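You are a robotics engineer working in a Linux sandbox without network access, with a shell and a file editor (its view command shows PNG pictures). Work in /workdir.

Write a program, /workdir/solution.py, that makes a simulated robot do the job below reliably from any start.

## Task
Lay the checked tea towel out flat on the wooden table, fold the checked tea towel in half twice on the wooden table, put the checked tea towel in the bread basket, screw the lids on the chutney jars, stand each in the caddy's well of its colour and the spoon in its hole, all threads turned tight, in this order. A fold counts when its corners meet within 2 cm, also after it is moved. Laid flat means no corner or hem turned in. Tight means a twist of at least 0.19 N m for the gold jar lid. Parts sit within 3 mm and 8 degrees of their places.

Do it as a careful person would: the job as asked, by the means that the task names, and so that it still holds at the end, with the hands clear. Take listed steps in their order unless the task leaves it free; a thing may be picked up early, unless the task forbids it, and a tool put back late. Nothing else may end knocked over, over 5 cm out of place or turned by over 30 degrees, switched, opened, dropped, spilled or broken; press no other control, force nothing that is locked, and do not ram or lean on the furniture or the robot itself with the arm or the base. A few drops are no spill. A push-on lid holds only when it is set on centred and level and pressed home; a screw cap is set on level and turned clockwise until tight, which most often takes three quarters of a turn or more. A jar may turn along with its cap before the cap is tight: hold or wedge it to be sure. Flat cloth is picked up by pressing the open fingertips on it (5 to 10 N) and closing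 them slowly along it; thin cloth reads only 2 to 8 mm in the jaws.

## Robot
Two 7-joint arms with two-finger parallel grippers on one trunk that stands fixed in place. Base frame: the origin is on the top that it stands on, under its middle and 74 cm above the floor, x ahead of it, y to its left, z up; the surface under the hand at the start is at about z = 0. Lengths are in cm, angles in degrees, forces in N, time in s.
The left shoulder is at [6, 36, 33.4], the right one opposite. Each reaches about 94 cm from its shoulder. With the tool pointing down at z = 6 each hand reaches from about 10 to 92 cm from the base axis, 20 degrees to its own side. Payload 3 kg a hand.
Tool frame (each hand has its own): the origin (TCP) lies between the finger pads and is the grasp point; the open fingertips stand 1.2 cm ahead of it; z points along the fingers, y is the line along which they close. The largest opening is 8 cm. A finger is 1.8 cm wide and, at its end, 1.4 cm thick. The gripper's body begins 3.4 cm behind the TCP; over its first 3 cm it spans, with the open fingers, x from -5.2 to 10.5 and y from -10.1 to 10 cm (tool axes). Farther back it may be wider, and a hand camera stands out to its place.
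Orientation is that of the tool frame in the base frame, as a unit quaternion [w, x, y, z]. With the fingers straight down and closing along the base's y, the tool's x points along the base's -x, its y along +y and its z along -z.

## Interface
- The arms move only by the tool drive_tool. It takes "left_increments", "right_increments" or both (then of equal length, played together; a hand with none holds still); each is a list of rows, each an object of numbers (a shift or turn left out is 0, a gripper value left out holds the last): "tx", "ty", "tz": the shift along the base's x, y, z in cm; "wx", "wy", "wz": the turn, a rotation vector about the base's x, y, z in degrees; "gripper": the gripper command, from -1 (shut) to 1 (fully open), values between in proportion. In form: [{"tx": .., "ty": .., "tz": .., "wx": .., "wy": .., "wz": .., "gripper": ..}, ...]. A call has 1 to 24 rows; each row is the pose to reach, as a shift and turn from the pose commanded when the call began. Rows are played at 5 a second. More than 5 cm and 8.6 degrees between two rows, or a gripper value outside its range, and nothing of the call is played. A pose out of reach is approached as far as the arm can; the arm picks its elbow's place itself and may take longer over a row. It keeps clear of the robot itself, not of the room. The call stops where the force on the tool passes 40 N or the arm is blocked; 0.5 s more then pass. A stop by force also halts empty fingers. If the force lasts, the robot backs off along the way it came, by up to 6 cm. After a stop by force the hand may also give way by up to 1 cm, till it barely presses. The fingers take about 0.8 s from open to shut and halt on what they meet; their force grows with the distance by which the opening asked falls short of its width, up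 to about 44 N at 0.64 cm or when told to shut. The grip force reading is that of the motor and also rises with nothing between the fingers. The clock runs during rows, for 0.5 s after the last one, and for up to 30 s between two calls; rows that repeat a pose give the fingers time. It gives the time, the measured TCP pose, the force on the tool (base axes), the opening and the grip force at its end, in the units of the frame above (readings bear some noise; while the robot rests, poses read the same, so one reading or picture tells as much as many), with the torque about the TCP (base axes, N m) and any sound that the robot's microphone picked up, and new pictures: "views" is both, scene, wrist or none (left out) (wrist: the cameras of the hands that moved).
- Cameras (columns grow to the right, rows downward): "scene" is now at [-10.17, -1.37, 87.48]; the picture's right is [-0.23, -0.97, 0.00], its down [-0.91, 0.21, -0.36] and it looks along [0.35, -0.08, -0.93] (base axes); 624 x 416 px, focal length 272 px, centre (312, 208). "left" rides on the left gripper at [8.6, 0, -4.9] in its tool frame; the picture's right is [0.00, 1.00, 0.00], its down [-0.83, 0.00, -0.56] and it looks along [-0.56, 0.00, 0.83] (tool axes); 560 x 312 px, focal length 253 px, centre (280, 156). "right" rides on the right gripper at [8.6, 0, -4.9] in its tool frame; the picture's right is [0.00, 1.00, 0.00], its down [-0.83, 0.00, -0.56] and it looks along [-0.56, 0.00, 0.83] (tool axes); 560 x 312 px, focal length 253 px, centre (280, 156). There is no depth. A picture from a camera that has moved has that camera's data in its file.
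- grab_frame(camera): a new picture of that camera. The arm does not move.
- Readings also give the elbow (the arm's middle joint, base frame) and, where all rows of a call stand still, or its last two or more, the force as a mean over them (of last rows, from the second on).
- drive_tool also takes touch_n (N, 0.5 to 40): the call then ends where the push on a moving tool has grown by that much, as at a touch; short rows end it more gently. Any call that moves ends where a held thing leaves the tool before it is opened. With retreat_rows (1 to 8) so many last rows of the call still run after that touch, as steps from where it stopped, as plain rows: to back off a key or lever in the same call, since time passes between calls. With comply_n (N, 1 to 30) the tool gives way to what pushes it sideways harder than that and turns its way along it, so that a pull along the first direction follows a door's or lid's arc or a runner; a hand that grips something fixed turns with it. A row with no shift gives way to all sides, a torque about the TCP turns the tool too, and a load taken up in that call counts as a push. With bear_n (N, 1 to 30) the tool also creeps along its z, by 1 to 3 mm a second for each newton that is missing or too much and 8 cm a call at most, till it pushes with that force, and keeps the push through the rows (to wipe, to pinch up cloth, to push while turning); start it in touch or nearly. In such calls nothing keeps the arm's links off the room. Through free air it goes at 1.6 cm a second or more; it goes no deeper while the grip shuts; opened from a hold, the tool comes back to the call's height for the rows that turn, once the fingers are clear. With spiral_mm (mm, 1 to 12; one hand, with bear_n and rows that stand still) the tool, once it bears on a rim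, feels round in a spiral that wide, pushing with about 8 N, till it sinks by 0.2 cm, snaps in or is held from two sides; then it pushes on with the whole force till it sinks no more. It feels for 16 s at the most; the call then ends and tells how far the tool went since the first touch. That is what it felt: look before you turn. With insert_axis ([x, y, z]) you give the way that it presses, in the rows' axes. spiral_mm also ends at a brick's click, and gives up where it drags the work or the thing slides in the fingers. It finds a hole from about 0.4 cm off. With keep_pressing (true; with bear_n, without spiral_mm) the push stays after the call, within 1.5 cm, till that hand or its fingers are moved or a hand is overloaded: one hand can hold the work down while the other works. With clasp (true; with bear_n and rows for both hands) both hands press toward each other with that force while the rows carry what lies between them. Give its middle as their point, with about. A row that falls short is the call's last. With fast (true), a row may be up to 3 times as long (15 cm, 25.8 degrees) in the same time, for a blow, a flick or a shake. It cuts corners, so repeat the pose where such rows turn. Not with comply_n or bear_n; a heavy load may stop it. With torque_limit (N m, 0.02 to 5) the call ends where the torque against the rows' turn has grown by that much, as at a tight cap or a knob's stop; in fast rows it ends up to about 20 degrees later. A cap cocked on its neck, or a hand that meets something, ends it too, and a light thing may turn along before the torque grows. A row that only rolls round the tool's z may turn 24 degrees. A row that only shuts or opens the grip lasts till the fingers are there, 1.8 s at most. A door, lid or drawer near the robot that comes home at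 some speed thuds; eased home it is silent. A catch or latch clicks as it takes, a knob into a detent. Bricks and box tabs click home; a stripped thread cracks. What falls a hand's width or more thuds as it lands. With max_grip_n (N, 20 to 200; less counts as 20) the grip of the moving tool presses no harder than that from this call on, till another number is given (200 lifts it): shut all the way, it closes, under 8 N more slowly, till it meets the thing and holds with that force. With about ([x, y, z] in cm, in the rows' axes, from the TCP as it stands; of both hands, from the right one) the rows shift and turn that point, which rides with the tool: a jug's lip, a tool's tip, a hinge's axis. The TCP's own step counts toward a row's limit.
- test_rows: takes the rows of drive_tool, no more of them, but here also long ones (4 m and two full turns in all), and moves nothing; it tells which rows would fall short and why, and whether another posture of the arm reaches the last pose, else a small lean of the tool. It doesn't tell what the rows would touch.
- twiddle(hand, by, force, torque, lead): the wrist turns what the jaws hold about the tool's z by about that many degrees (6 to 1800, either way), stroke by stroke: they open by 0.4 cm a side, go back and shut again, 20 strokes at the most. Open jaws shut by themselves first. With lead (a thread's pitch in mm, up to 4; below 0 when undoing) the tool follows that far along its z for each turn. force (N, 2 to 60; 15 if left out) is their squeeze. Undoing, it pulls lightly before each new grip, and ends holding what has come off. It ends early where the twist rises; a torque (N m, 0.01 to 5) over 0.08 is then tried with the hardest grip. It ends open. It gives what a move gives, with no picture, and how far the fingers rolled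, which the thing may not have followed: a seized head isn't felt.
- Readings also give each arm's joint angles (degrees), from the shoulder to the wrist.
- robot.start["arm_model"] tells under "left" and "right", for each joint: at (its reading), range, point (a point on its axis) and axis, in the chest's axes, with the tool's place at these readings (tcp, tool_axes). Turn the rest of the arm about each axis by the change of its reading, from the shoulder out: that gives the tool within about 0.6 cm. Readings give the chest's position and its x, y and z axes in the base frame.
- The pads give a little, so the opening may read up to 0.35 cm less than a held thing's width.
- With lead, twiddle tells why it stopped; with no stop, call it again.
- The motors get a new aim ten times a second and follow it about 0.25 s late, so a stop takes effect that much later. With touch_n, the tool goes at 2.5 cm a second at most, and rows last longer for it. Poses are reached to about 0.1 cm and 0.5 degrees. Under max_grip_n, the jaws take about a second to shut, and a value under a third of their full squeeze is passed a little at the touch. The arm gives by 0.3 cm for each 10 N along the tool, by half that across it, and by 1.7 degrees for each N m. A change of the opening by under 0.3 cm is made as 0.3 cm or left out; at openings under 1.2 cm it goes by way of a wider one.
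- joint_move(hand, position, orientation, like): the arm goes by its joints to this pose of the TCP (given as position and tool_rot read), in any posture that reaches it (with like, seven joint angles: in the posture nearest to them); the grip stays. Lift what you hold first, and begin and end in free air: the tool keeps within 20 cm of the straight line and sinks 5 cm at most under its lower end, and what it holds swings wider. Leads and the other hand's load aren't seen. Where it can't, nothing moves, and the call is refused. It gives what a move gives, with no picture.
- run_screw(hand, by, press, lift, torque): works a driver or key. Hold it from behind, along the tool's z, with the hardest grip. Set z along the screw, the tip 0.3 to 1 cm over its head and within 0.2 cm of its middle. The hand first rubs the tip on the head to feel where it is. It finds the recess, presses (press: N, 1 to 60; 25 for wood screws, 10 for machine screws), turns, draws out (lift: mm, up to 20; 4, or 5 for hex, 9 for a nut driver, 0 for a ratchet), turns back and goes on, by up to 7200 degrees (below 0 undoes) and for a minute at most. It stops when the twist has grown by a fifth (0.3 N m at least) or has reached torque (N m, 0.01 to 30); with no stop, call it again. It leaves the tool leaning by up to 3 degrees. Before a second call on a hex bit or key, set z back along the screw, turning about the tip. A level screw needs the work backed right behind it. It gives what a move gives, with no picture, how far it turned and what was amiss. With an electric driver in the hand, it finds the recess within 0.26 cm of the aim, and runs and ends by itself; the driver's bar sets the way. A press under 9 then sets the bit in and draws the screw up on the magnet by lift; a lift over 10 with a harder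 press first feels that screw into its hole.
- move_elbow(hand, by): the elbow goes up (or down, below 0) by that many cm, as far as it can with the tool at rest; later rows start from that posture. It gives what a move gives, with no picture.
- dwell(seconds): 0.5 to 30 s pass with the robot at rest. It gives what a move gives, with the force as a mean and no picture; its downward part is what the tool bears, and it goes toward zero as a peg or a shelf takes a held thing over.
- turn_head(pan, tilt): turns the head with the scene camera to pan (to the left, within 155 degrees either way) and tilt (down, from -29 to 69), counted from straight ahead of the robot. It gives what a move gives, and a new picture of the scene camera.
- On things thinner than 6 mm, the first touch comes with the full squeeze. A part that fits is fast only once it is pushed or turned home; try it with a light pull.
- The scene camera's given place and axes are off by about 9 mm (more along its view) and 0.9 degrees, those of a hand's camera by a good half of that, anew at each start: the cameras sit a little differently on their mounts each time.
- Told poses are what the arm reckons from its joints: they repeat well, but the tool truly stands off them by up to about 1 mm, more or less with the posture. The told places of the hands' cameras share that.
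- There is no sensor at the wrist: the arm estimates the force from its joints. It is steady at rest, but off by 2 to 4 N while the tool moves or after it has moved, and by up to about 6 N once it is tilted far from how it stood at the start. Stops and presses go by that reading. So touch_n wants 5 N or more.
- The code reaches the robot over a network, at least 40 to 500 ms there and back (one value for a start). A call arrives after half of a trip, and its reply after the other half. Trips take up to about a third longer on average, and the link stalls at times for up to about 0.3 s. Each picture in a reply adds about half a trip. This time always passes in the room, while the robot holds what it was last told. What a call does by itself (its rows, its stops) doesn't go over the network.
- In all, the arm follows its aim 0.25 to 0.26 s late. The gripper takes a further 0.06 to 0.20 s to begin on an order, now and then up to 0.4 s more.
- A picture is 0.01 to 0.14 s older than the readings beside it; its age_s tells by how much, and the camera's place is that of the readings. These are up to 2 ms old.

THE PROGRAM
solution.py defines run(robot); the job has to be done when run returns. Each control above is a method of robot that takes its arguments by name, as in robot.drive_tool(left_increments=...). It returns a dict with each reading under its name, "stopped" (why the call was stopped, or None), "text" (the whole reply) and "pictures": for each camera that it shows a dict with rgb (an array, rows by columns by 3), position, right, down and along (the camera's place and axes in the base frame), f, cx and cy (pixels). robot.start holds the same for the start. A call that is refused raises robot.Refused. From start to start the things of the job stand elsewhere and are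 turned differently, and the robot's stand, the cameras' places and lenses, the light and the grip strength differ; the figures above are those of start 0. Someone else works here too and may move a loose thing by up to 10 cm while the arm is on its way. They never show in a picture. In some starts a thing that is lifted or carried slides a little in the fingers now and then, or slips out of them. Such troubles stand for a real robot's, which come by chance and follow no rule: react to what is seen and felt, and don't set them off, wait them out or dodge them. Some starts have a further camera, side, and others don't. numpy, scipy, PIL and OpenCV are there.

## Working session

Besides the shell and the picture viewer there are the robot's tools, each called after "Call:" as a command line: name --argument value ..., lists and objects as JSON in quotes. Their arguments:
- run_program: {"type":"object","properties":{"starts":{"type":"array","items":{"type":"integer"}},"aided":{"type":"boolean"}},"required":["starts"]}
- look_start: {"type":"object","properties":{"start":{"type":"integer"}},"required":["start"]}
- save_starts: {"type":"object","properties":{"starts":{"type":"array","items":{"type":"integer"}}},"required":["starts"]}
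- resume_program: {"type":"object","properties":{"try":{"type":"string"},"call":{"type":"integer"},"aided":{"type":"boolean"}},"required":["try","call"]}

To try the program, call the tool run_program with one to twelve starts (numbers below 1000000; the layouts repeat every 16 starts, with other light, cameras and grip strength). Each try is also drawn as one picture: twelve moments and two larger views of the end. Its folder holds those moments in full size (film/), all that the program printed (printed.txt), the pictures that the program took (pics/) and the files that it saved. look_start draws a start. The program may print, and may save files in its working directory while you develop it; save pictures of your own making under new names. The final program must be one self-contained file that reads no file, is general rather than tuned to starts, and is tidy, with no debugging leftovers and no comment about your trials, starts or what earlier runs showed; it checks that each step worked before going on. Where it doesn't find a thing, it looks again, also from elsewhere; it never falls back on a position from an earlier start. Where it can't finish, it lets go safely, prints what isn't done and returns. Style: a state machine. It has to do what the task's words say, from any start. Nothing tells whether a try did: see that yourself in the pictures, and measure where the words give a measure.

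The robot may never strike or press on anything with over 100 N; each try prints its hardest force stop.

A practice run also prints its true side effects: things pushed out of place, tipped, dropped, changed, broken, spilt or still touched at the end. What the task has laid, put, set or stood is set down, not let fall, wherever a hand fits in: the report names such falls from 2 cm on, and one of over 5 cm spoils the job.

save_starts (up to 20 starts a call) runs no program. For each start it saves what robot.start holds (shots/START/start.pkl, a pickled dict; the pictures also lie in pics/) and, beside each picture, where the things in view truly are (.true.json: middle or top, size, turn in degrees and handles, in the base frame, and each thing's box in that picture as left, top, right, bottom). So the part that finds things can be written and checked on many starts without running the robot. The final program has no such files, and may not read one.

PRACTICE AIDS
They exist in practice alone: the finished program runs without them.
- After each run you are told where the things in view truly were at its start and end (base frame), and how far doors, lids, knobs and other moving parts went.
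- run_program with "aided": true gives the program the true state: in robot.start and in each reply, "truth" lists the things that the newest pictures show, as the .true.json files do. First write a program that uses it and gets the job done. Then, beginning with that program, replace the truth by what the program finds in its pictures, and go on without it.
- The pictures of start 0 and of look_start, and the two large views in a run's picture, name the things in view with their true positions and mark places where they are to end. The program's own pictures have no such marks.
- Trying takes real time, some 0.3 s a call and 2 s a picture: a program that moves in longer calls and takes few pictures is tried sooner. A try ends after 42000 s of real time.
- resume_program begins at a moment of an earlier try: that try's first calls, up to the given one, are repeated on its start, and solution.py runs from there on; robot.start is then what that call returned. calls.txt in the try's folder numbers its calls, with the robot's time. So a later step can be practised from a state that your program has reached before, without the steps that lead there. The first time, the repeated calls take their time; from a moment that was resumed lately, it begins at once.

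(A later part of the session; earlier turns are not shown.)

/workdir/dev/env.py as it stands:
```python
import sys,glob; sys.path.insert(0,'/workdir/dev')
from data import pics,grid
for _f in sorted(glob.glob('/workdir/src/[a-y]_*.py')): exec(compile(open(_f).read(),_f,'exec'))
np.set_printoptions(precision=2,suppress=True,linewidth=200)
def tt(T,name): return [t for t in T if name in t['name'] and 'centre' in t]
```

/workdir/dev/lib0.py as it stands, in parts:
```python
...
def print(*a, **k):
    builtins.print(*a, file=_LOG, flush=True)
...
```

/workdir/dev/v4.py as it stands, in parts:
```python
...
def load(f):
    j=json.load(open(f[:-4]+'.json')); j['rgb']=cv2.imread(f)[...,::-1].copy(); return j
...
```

View /tmp/m.png

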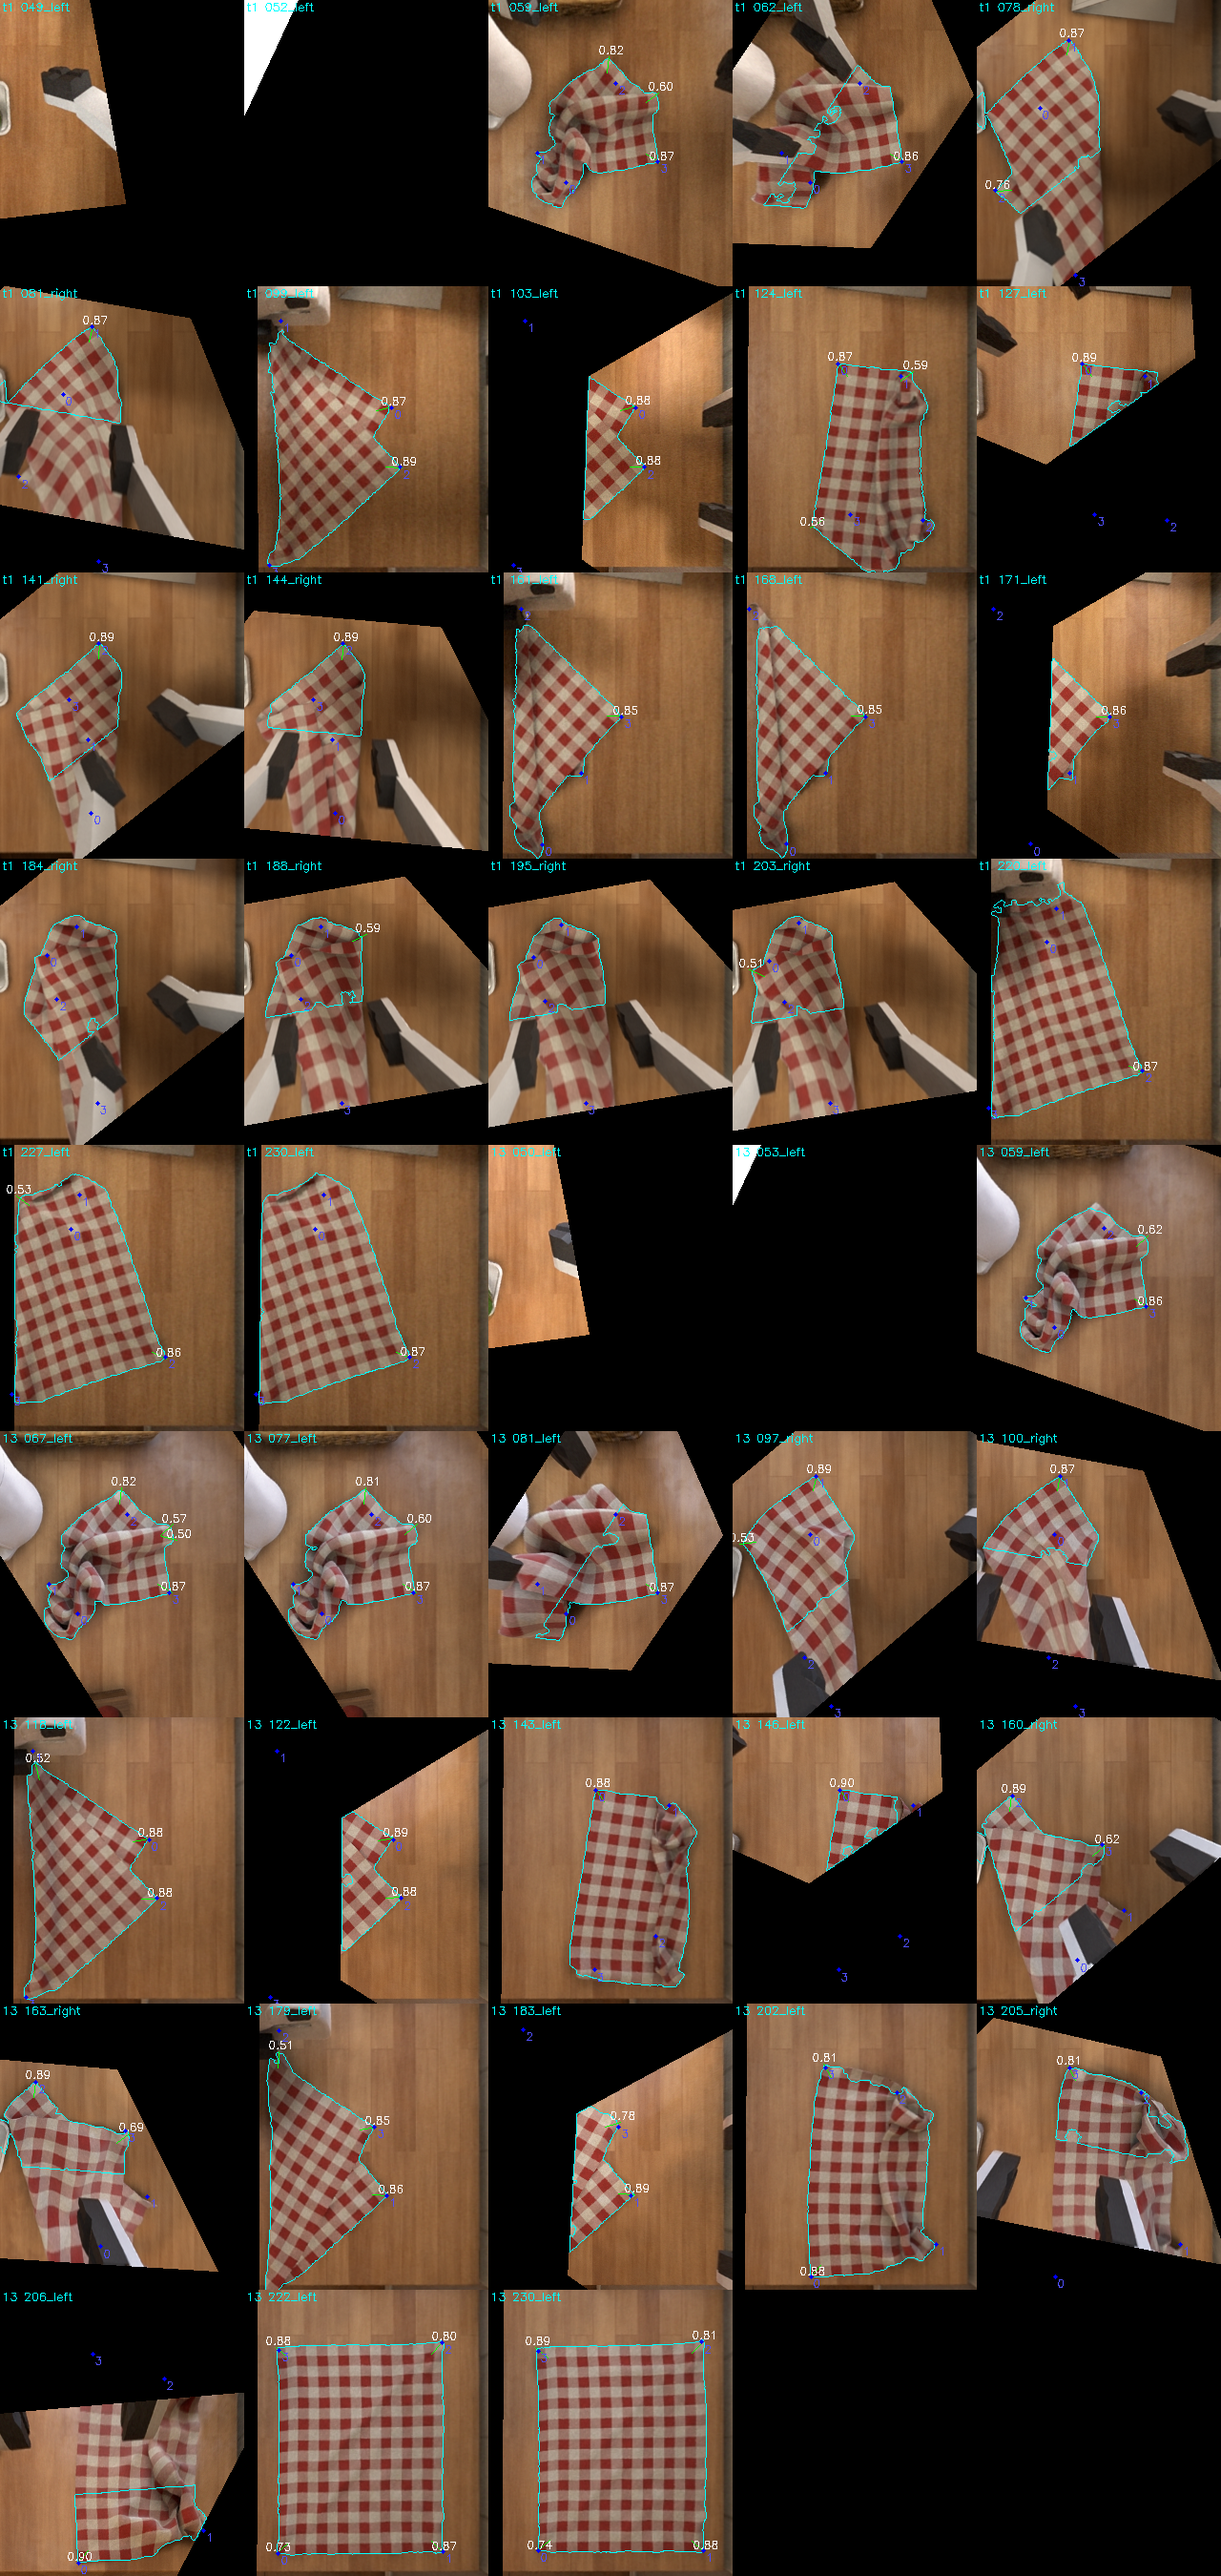

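View /workdir/runs/056_start5/film.png

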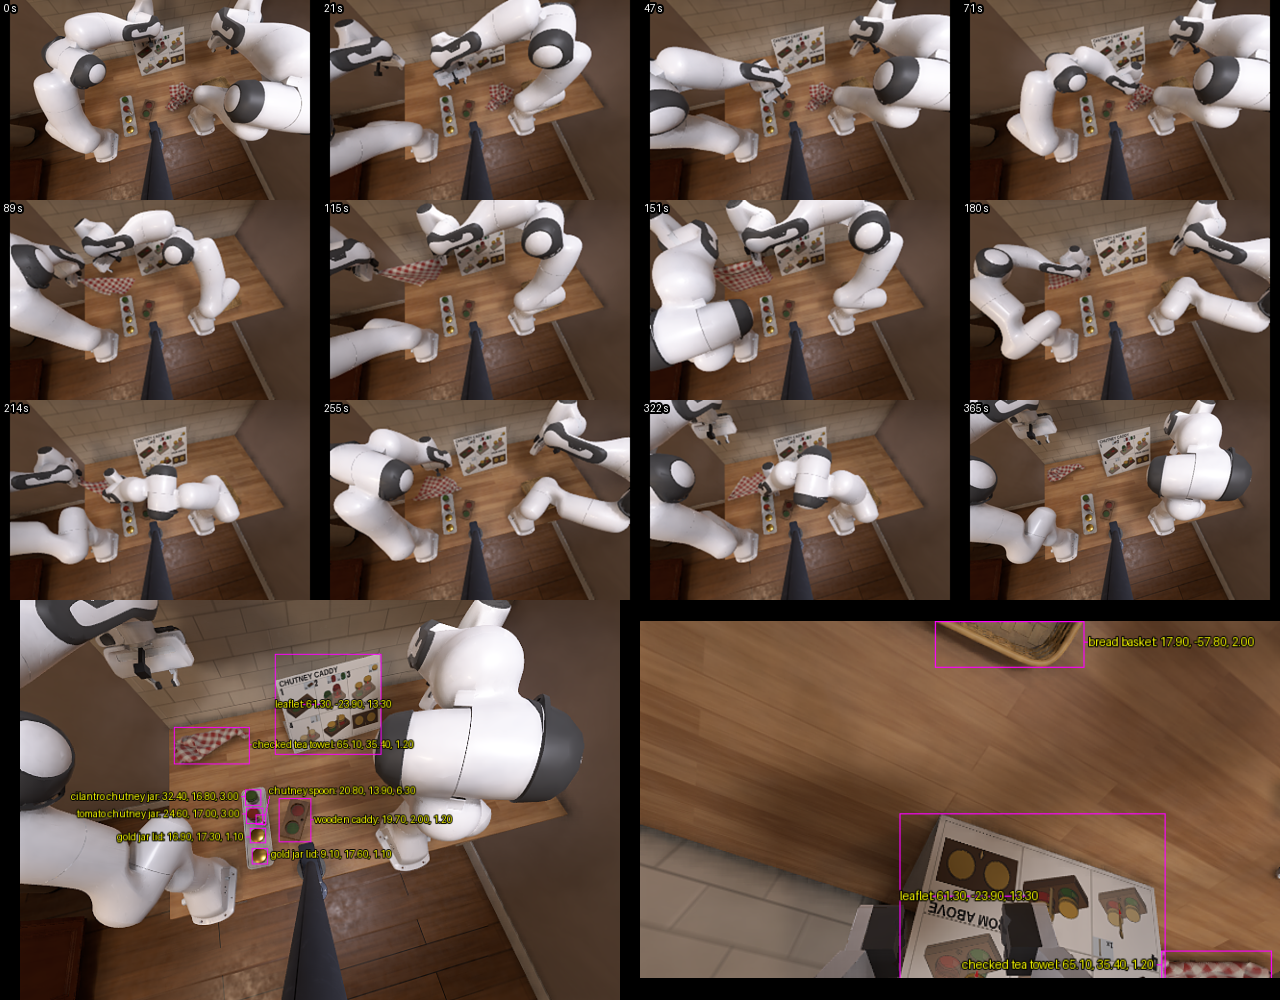

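```bash
cd /workdir; cat > dev/mv.py <<'E'
import pickle,sys,numpy as np
for d in sys.argv[1:]:
    A=pickle.load(open('runs/%s/truth.pkl'%d,'rb')); last={}; print('==',d)
    for t,tr in A:
        for x in tr:
            if 'towel' in x['name']: continue
            k=x['name']+(str(round(x['middle'][0]/4)) if 'lid' in x['name'] else '')
            p=np.array(x.get('middle') or x.get('top'))
            if k in last and np.abs(p-last[k][1]).max()>.15: print(x['name'],'t %.1f..%.1f'%(last[k][0],t or -1),last[k][1],'->',p,x.get('turn'))
            last[k]=(t or (last[k][0] if k in last else 0),p)
E
python3 - <<'E'
import pickle
A=pickle.load(open('/workdir/runs/056_start5/truth.pkl','rb')); print(len(A)); print(A[5][0], A[5][1][0])
E
python3 dev/mv.py 056_start1 056_start5 056_start4 056_start13; cat dev/leaf.py; cat dev/kin.py
```

```text
158
13.9 {'name': 'checked tea towel', 'centre': [22.6, -24.2, 1.8], 'corners': [[16.7, -30.6, 1.6], [27.2, -39.4, 1.0], [36.9, -20.6, 0.1], [18.7, -11.8, 0.1]], 'top_z': 6.3, 'own_corners': [[19.6, -16.6, 0.1], [14.1, -22.2, 2.0], [29.0, -35.4, 0.3], [36.9, -20.6, 0.1]], 'lies_open': 0.31}
== 056_start1
exec(open('/workdir/dev/env.py').read())
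WR=np.array([(r*np.cos(a),r*np.sin(a),z) for a in np.arange(0,6.3,.5) for r,z in((4.5,-11),(5,-16),(6,-21),(6,-27))])
def gap(p,w=1):
    P=rotation(p).apply(np.r_[hand_points(w),WR])+p[:3]
    leaf=np.max([P[:,1]-2.6,P[:,2]-26.6,(P[:,2]-2.1*(P[:,0]-50.3))/2.33],axis=0).min()
    jar=np.max([P[:,0]-34,P[:,2]-5.7,14-P[:,1],P[:,1]-27],axis=0).min()
    return np.array([leaf,78.3-P[:,0].max(),P[24:,2].min(),jar])
def check(name,paths):
    for h,P in paths.items():
        P=np.array(P); G=np.array([gap(a+(b-a)*t) for a,b in zip(P,P[1:]) for t in np.linspace(0,1,8)])
        print(name,h,'leaf wall table jar',G.min(0),'seg',G.argmin(0)//8)
if __name__=='__main__':
    span=43;y=7.5+span/2
    check('diag',abreast(span,[(47,y,31,0,0),(56, y, 31, 25, 15), (71, y, 31, 55, 15),(71, y, 25, 55, 20), (65, y, 21, 40, 20), (55, y, 12, 15, 15),(46, y - 1, 4.5, 0, 5), (40.5, y - 3, 3, 0, 0)]))
    p=abreast(35, [(40, 27.5, 35, 0, 0), (40, 27.5, 29, 0, 0), (60, 27.5, 22, 30, 15)]);p["left"] += [pose((68, 44), z, -30, 15) for z in (13, 3.5)];p["right"] += [pose((66, 17), z, 50, 20) for z in (13, 3.5)]
    check('rough',p); y=28.3
    check('final',abreast(35.4,[(47, y, 18, 0, 0), (52, y, 33, 15, 15),(72, y, 33, 55, 15),(72, y, 29, 55, 15), (67, y, 26, 45, 15), (57, y, 16.5, 20, 10),(46, y, 5, 0, 0), (42.5, y, 1.75, 0, 0),(37.3, y, 1.75, 0, 0)]))
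import numpy as np, pickle
from scipy.spatial.transform import Rotation as Rot
from scipy.optimize import least_squares
st=pickle.load(open('/workdir/shots/0/start.pkl','rb'))
AM=st['arm_model']; CH=np.array([0,0,33.4])
def rotm(a,t):
    K=np.array([[0,-a[2],a[1]],[a[2],0,-a[0]],[-a[1],a[0],0]]); return np.eye(3)+np.sin(t)*K+(1-np.cos(t))*K@K
def fk(h,q):
    m=AM[h]; R=np.eye(3); t=np.zeros(3); pts=[]; axs=[]
    for i in range(7):
        a=np.array(m['axis'][i]); a=a/np.linalg.norm(a); p=np.array(m['point'][i])
        pts.append(R@p+t+CH); axs.append(R@a)
        Ri=rotm(a,np.radians(q[i]-m['at'][i]))
        t=R@(p-Ri@p)+t; R=R@Ri
    return R@np.array(m['tcp'])+t+CH, R@np.array(m['tool_axes']).T, np.array(pts), np.array(axs)
def ik(h,p,R,q0,margin=3,w=0.002):
    rg=np.array(AM[h]['range']); lo=rg[:,0]+margin; hi=rg[:,1]-margin
    q0=np.clip(q0,lo+.01,hi-.01)
    def f(q):
        pp,RR,_,_=fk(h,q)
        return np.r_[pp-p, 20*Rot.from_matrix(RR@R.T).as_rotvec(), w*(q-q0)]
    r=least_squares(f,q0,bounds=(lo,hi))
    return r.x, np.linalg.norm(r.fun[:6])
def down(yaw=0.0, lean=0.0, roll=0.0):
    return (Rot.from_euler('z', yaw, degrees=True) * Rot.from_euler('y', -lean, degrees=True) * Rot.from_euler('x', roll, degrees=True)* Rot.from_quat([0, 1, 0, 0]))
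if __name__=='__main__':
    print(fk('left',[45.3, -32.5, 14.5, 170.9, 23.4, 50.0, 40.3])[:3])
    print(fk('right',[-22.3, -98.8, 72.8, 173.7, 76.3, 91.7, -16.0])[:3])
    for z in (1,6,12,20,30,40):
        s=''
        for r in (16,20,22,24,26,28,30,32,34,70,75,80):
            q,e=ik('right',np.array([6+r,-36,z]),down().as_matrix(),np.array([0,10,0,150,0,30,0.]))
            s+=f' r{r}:{e:.1f}({q[1]:.0f},{q[3]:.0f},{q[4]:.0f})'
        print(z,s)Traceback (most recent call last):
  File "/workdir/dev/mv.py", line 7, in <module>
    k=x['name']+(str(round(x['middle'][0]/4)) if 'lid' in x['name'] else '')
                           ~^^^^^^^^^^
KeyError: 'middle'
```

```bash
cd /workdir; python3 - <<'E'
import pickle
A=pickle.load(open('/workdir/runs/056_start5/truth.pkl','rb')); 
for x in A[-1][1]: print(x)
for x in A[5][1]: print(x)
E
```

```text
{'name': 'checked tea towel', 'centre': [65.1, 35.4, 1.2], 'corners': [[57.3, 45.9, 0.3], [63.4, 14.9, 1.0], [69.9, 19.0, 0.1], [68.7, 47.8, 1.0]], 'top_z': 4.4, 'own_corners': [[62.9, 39.1, 0.1], [63.4, 14.9, 1.0], [71.4, 39.8, 0.7], [59.2, 41.2, 0.3]], 'lies_open': 0.28}
{'name': 'wooden table', 'top': [36.9, -26.2, 0.0], 'size': [153.4, 82.0], 'yaw': -90.0}
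{'name': 'wooden caddy', 'centre': [19.7, 2.0, 1.2], 'size': [8.0, 15.6, 2.4], 'yaw': -118.0, 'tilt': 0, 'foot_top_z': [0.0, 2.4]}
{'name': 'cilantro chutney jar', 'centre': [32.4, 16.8, 3.0], 'size': [5.2, 5.2, 5.2], 'yaw': -92.0, 'tilt': 0, 'foot_top_z': [0.4, 5.6]}
{'name': 'tomato chutney jar', 'centre': [24.6, 17.0, 3.0], 'size': [5.2, 5.2, 5.2], 'yaw': -92.0, 'tilt': 0, 'foot_top_z': [0.4, 5.6]}
{'name': 'chutney spoon', 'centre': [20.8, 13.9, 6.3], 'size': [2.1, 0.8, 11.9], 'yaw': -93.0, 'tilt': 0, 'foot_top_z': [0.4, 12.3]}
{'name': 'gold jar lid', 'centre': [16.9, 17.3, 1.1], 'size': [5.4, 5.4, 1.4], 'yaw': -92.0, 'tilt': 0, 'foot_top_z': [0.4, 1.8]}
{'name': 'gold jar lid', 'centre': [9.1, 17.6, 1.1], 'size': [5.4, 5.4, 1.4], 'yaw': -92.0, 'tilt': 0, 'foot_top_z': [0.4, 1.8]}
{'name': 'bread basket', 'centre': [17.9, -57.8, 2.0], 'size': [23.0, 28.0, 4.0], 'yaw': -83.0, 'tilt': 0, 'foot_top_z': [0.0, 4.0]}
{'name': 'leaflet', 'centre': [61.3, -23.9, 13.3], 'size': [42.0, 19.3, 26.5], 'yaw': -85.0, 'tilt': 0, 'foot_top_z': [0.0, 26.5]}
{'name': 'checked tea towel', 'centre': [22.6, -24.2, 1.8], 'corners': [[16.7, -30.6, 1.6], [27.2, -39.4, 1.0], [36.9, -20.6, 0.1], [18.7, -11.8, 0.1]], 'top_z': 6.3, 'own_corners': [[19.6, -16.6, 0.1], [14.1, -22.2, 2.0], [29.0, -35.4, 0.3], [36.9, -20.6, 0.1]], 'lies_open': 0.31}
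{'name': 'wooden table', 'top': [36.9, -26.2, 0.0], 'size': [153.4, 82.0], 'yaw': -90.0}
{'name': 'wooden caddy', 'centre': [19.7, 2.0, 1.2], 'size': [8.0, 15.6, 2.4], 'yaw': -118.0, 'tilt': 0, 'foot_top_z': [0.0, 2.4]}
{'name': 'cilantro chutney jar', 'centre': [31.1, 17.5, 3.0], 'size': [5.2, 5.2, 5.2], 'yaw': -90.0, 'tilt': 0, 'foot_top_z': [0.4, 5.6]}
{'name': 'tomato chutney jar', 'centre': [23.3, 17.5, 3.0], 'size': [5.2, 5.2, 5.2], 'yaw': -90.0, 'tilt': 0, 'foot_top_z': [0.4, 5.6]}
{'name': 'chutney spoon', 'centre': [19.4, 14.3, 6.3], 'size': [2.1, 0.8, 11.9], 'yaw': -90.0, 'tilt': 0, 'foot_top_z': [0.4, 12.3]}
{'name': 'gold jar lid', 'centre': [15.5, 17.5, 1.1], 'size': [5.4, 5.4, 1.4], 'yaw': -90.0, 'tilt': 0, 'foot_top_z': [0.4, 1.8]}
{'name': 'gold jar lid', 'centre': [7.7, 17.5, 1.1], 'size': [5.4, 5.4, 1.4], 'yaw': -90.0, 'tilt': 0, 'foot_top_z': [0.4, 1.8]}
{'name': 'narrow dish', 'centre': [19.4, 17.5, 1.3], 'size': [9.5, 32.0, 2.6], 'yaw': -90.0, 'tilt': 0, 'foot_top_z': [0.0, 2.6]}
```

```bash
cd /workdir; cat > dev/mv.py <<'E'
import pickle,sys,numpy as np
for d in sys.argv[1:]:
    A=pickle.load(open('runs/%s/truth.pkl'%d,'rb')); last={}; print('==',d); T=0
    for t,tr in A:
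        T=t or T
        for x in tr:
            if not any(w in x['name'] for w in ('leaflet','caddy','jar','basket','dish')) or 'lid' in x['name']: continue
            k=x['name']; p=np.array(x['centre'])
            if k in last and np.abs(p-last[k][1]).max()>.15: print(x['name'],'t %.1f..%.1f'%(last[k][0],T),last[k][1],'->',p,x.get('yaw'))
            last[k]=(T,p)
E
python3 dev/mv.py 056_start1 056_start5 056_start4 056_start13; sed -n '118,140p' runs/056_start5/calls.txt | cut -c1-150
```

```text
== 056_start1
118 201.1 s drive_tool
119 202.3 s drive_tool
120 202.4 s test_rows
121 206.8 s drive_tool
122 206.8 s grab_frame
123 207.2 s test_rows
124 209.2 s drive_tool
125 209.3 s grab_frame
126 210.8 s drive_tool
127 213.6 s drive_tool
128 217.0 s drive_tool
129 217.8 s drive_tool
130 220.8 s drive_tool
131 225.9 s drive_tool
132 226.7 s drive_tool
133 229.1 s drive_tool
134 233.7 s drive_tool
135 235.3 s drive_tool
136 236.5 s drive_tool
137 236.6 s test_rows
138 241.2 s drive_tool
139 241.3 s grab_frame
140 242.7 s drive_toolTraceback (most recent call last):
  File "/workdir/dev/mv.py", line 8, in <module>
    k=x['name']; p=np.array(x['centre'])
                            ~^^^^^^^^^^
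KeyError: 'centre'
```

```bash
cd /workdir; sed -i "s/or 'lid' in x\['name'\]: continue/or 'lid' in x['name'] or 'centre' not in x: continue/" dev/mv.py; python3 dev/mv.py 056_start1 056_start5 056_start4 056_start13; python3 - <<'E'
import pickle
A=pickle.load(open('/workdir/runs/056_start5/truth.pkl','rb')); 
print(set(x['name'] for t,tr in A for x in tr))
E
```

```text
== 056_start1
leaflet t 157.2..159.4 [ 63.5 -19.4  13.3] -> [ 63.8 -19.7  13.3] -84.0
leaflet t 161.6..166.6 [ 63.8 -19.7  13.3] -> [ 63.  -21.6  13.3] -84.0
== 056_start5
leaflet t 163.0..167.9 [ 63.1 -19.6  13.3] -> [ 62.4 -21.1  13.3] -85.0
cilantro chutney jar t 213.6..217.0 [31.1 17.6  3. ] -> [32.4 16.8  3. ] -92.0
tomato chutney jar t 213.6..217.0 [23.3 17.6  3. ] -> [24.6 17.   3. ] -92.0
narrow dish t 213.6..217.0 [19.4 17.5  1.3] -> [21.  17.1  1.3] -93.0
leaflet t 356.6..361.7 [ 62.4 -21.1  13.3] -> [ 61.3 -23.9  13.3] -85.0
== 056_start4
leaflet t 115.1..117.3 [ 64.7 -18.5  13.3] -> [ 65.5 -18.5  13.3] -92.0
leaflet t 117.3..120.4 [ 65.5 -18.5  13.3] -> [ 66.2 -18.6  13.3] -94.0
== 056_start13
{'gold jar lid', 'narrow dish', 'wooden caddy', 'bread basket', 'tomato chutney jar', 'checked tea towel', 'chutney spoon', 'wooden table', 'cilantro chutney jar', 'leaflet'}
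```

```bash
cd /workdir; cat dev/t13.py; echo ------; cat dev/t17.py; echo ------; cat dev/t18.py; echo -----; cat dev/t19.py
```

```text
def run(robot):
    b=Bot(robot); b.pic('left'); b.ptw()
    try:
        c=b.corners(); e=unit(c[3][:2]-c[0][:2]); n=V(e[1],-e[0]); m=(c[0][:2]+c[3][:2])/2-16*n
        pr=m-14.5*e; pl=m+14.5*e; Rr=down(yawfor(e,90),-12); Rl=down(yawfor(e,-90),-12)
        b.go(left=([*pl,18],Rl),right=([*pr,18],Rr),grip=4.5,views='wrist')
        if not b.pinch({'left':(pl,Rl),'right':(pr,Rr)},z0=1.5): raise SystemExit
        D=29
        both(b,[(56,12,0,-12),(60,21,0,-12)],D,step=3,views='wrist'); b.ptw('hang')
        both(b,[(60,17,0,-12),(55,14,10,-12),(45,5,15,-12),(42,3,15,-5)],D,step=2,views='wrist'); b.ptw('down')
        b.grip(['left','right'],3,n=1)
        b.path(**{h:[(b.pose(h)[0]+V(0,0,12),b.pose(h)[1])] for h in ('left','right')})
        look(b,'fold1')
        c=b.corners(); er=(c[0]+c[1])[:2]/2; el=(c[2]+c[3])[:2]/2; e=unit(el-er); n=V(e[1],-e[0]); m=(er+el)/2-8*n
        R=down(yawfor(n,0))
        b.go(left=([40,55,30],down(0)),right=([*m,18],R),grip=5)
        if not b.pinch({'right':(m,R)},w=5.5,z0=1.55): raise SystemExit
        b.path(right=[([*m,12],R),([48,30,24],down(0,10))],step=3,grip=0); b.pic('scene'); b.ptw('hang2')
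        b.path(right=[([48,33,21],tip(down(0,10),90,15)),([48,28,18],tip(down(0,10),90,15)),([48,16,6],tip(down(0),90,15)),([48,13,3.2],tip(down(0),90,15))],step=2,grip=0,views='wrist'); b.ptw('down2')
        b.grip('right',3.5,n=1); b.rel('right',[0,0,12])
        b.go(left=([52,26,28],down(0,-30)),right=([40,-15,30],down(45))); b.pic('left'); b.ptw('fold2')
    except SystemExit: print('abort')
------
def run(robot):
    b=Bot(robot); v=variant(); b.pic('left'); b.ptw()
    try:
        c=b.corners(); er=(c[0]+c[1])[:2]/2; el=(c[2]+c[3])[:2]/2; e=unit(el-er); n=V(e[1],-e[0]); m0=(er+el)/2-16*n
        R=down(yawfor(n,0),12); m=m0+n*1.8; H=down(-180,36)
        b.path(left=[([60,42,30],down(-90)),([60,44,20],H)]); b.show()
        b.go(right=([*m,18],R),grip=5)
        if not b.pinch({'right':(m,R)},w=5.5,z0=1.55,press=.28,lift=0.5): raise SystemExit
        b.one('right',[*m,9],step=1.5); b.show(); b.ptw('tent')
        q=m+12.0*n
        b.path(left=[([q[0]+3,q[1],14],H)],grip=4); b.show()
        b.path(left=[([*q,[5.6,5.0][v%2]],H)],step=2,views='wrist'); b.show()
        b.grip('left',0,n=2,views='wrist'); b.show(); b.ptw('held')
        D=np.linalg.norm(b.pose('left')[0]-b.pose('right')[0])-0.15
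        def pair(x,y,z,ro): return ([x+D/2,y,z],tip(down(-180,24),90,ro)),([x-D/2,y,z],tip(down(0,14),90,ro))
        def mv(P,**k): b.path(left=[pair(*p)[0] for p in P],right=[pair(*p)[1] for p in P],grip=0,**k); b.show()
        mv([(48,26.6,10,0),(49,26.6,24,0),(52,42,24,10)],step=2.5,views='wrist'); b.ptw('hang')
        mv([(52,42,20.5,15),(52,37,17,15),(52,25,6,15),(52,21,4.0,15)],step=2,views='wrist'); b.ptw('down')
        mv([(52,13,3.8,15)],step=2,views='wrist'); b.ptw('drag')
        b.grip(['left','right'],3.5,n=1)
        b.path(**{h:[(b.pose(h)[0]+V(0,0,12),b.pose(h)[1])] for h in ('left','right')})
        b.go(right=([40,-15,30],down(45)))
        b.go(left=([52,22,22],down(0,-30))); b.pic('left'); b.ptw('fold2')
    except SystemExit: print('abort')
------
def sweep(b,h,edge,n,R,L=3.9,w=5.0,z0=1.75,press=.3,zo=0):
    """inner finger stays at L inside the edge, the outer one sweeps"""
    p=edge+(L-w/2)*n
    b.one(h,[*p,z0+3],R,grip=w)
    d=V(*p,0)-b.pose(h)[0]
    b.call('drive_tool',**{h+'_increments':[dict(tx=d[0],ty=d[1],tz=d[2]+z0+z) for z in (1.5,.8,.45,.3,.2,.1,0,-press*.4,-press*.8,-press,-press)]}); b.show('pressed')
    dz=float(np.clip(b.pose(h)[0][2]-z0,-.15,.6))
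    ws=list(np.linspace(w,0,8)[1:])+[0,0]
    b.call('drive_tool',**{h+'_increments':[dict(gripper=G(x),tz=dz,tx=n[0]*(w-max(x,.8))/2*zo,ty=n[1]*(w-max(x,.8))/2*zo) for x in ws]},views='wrist'); b.show('shut'); print(b.last['stopped'])
def run(robot):
    b=Bot(robot); v=variant(); b.pic('left'); b.ptw()
    try:
        c=b.corners(); k=c.mean(0)[:2]
        if v==0:
            b.path(left=[([k[0]-.6,k[1]-.6,8],down(-20))],grip=0)
            b.path(left=[([k[0]-.6,k[1]-.6,3],down(-20))],step=2)
            b.path(left=[([k[0]-.6,k[1]-.6,1.4],down(-20))],step=.3); b.show('press')
            b.rel('left',[0,0,12],views='wrist'); b.ptw('pressed')
        b.go(left=([45,45,30],down(0)),grip=4)
        R=down(0,15); edge=V(53.0,10.6); n=V(0,1)
        b.one('right',[53,12,16],R,grip=5,views='wrist')
        sweep(b,'right',edge,n,R,z0=1.8,zo=[1,0][v%2]); b.ptw('gripped')
        p=b.pose('right')[0]
        b.path(right=[([p[0],p[1]+1,5],R),([p[0],p[1]+6,15],R),([p[0],p[1]+10,24],R)],step=2.5,grip=0,views='wrist'); b.show(); b.ptw('hang')
        C=V(21,-57.7); ya=4.0; u=V(math.cos(math.radians(ya)),math.sin(math.radians(ya)))
        def at(s,z,ro): return ([*(C+s*u),z],tip(down(90+ya,15),180+ya,ro))
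        b.path(right=[([44,0,30],down(20,15)),([40,-40,28],down(70,15)),at(10,26,15),at(-10.5,25,35)],step=4,grip=0,views='both'); b.show(); b.ptw('over'); print(b.last['right_joint angles'])
        b.path(right=[at(-10.5,18,35),at(-6,14.5,30),at(2,7,20),at(6,4.5,15),at(9.5,4.2,15)],step=2,grip=0,views='both'); b.show(); b.ptw('in'); print(b.last['right_joint angles'])
        b.grip('right',3.5,n=1); b.rel('right',[0,0,10],views='wrist')
        b.one('right',[24,-62,22],down(90,-10),views='wrist'); b.ptw('end')
    except SystemExit: print('abort')
-----
def run(robot):
    b=Bot(robot); v=variant()
    C=V(21,-57.7); ya=4.0; u=V(math.cos(math.radians(ya)),math.sin(math.radians(ya)))
    def at(s,z,ro): return ([*(C+s*u),z],tip(down(90+ya,15),180+ya,ro))
    P=[[at(-7,25,35),at(-7,20.6,35),at(-4,19.8,35),at(0,16.5,35),at(7.5,8,35),at(10,4.8,25)],
       [at(-14,25,45),at(-14,20.5,45),at(-9,19.5,45),at(-3,15,40),at(5,8,35),at(10,4.8,25)]][v]
    b.path(right=P[:2],step=2,grip=0,views='both'); b.show(); b.ptw('in'); print(b.last['right_joint angles'])
    b.path(right=P[2:4],step=2,grip=0,views='both'); b.show(); b.ptw('in'); print(b.last['right_joint angles'])
    b.path(right=P[4:],step=2,grip=0,views='both'); b.show(); b.ptw('in'); print(b.last['right_joint angles'])
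    b.grip('right',2.5,n=1); b.rel('right',[0,0,10])
    b.one('right',[22,-62,22],down(90,-10),views='wrist'); b.ptw('end')
```

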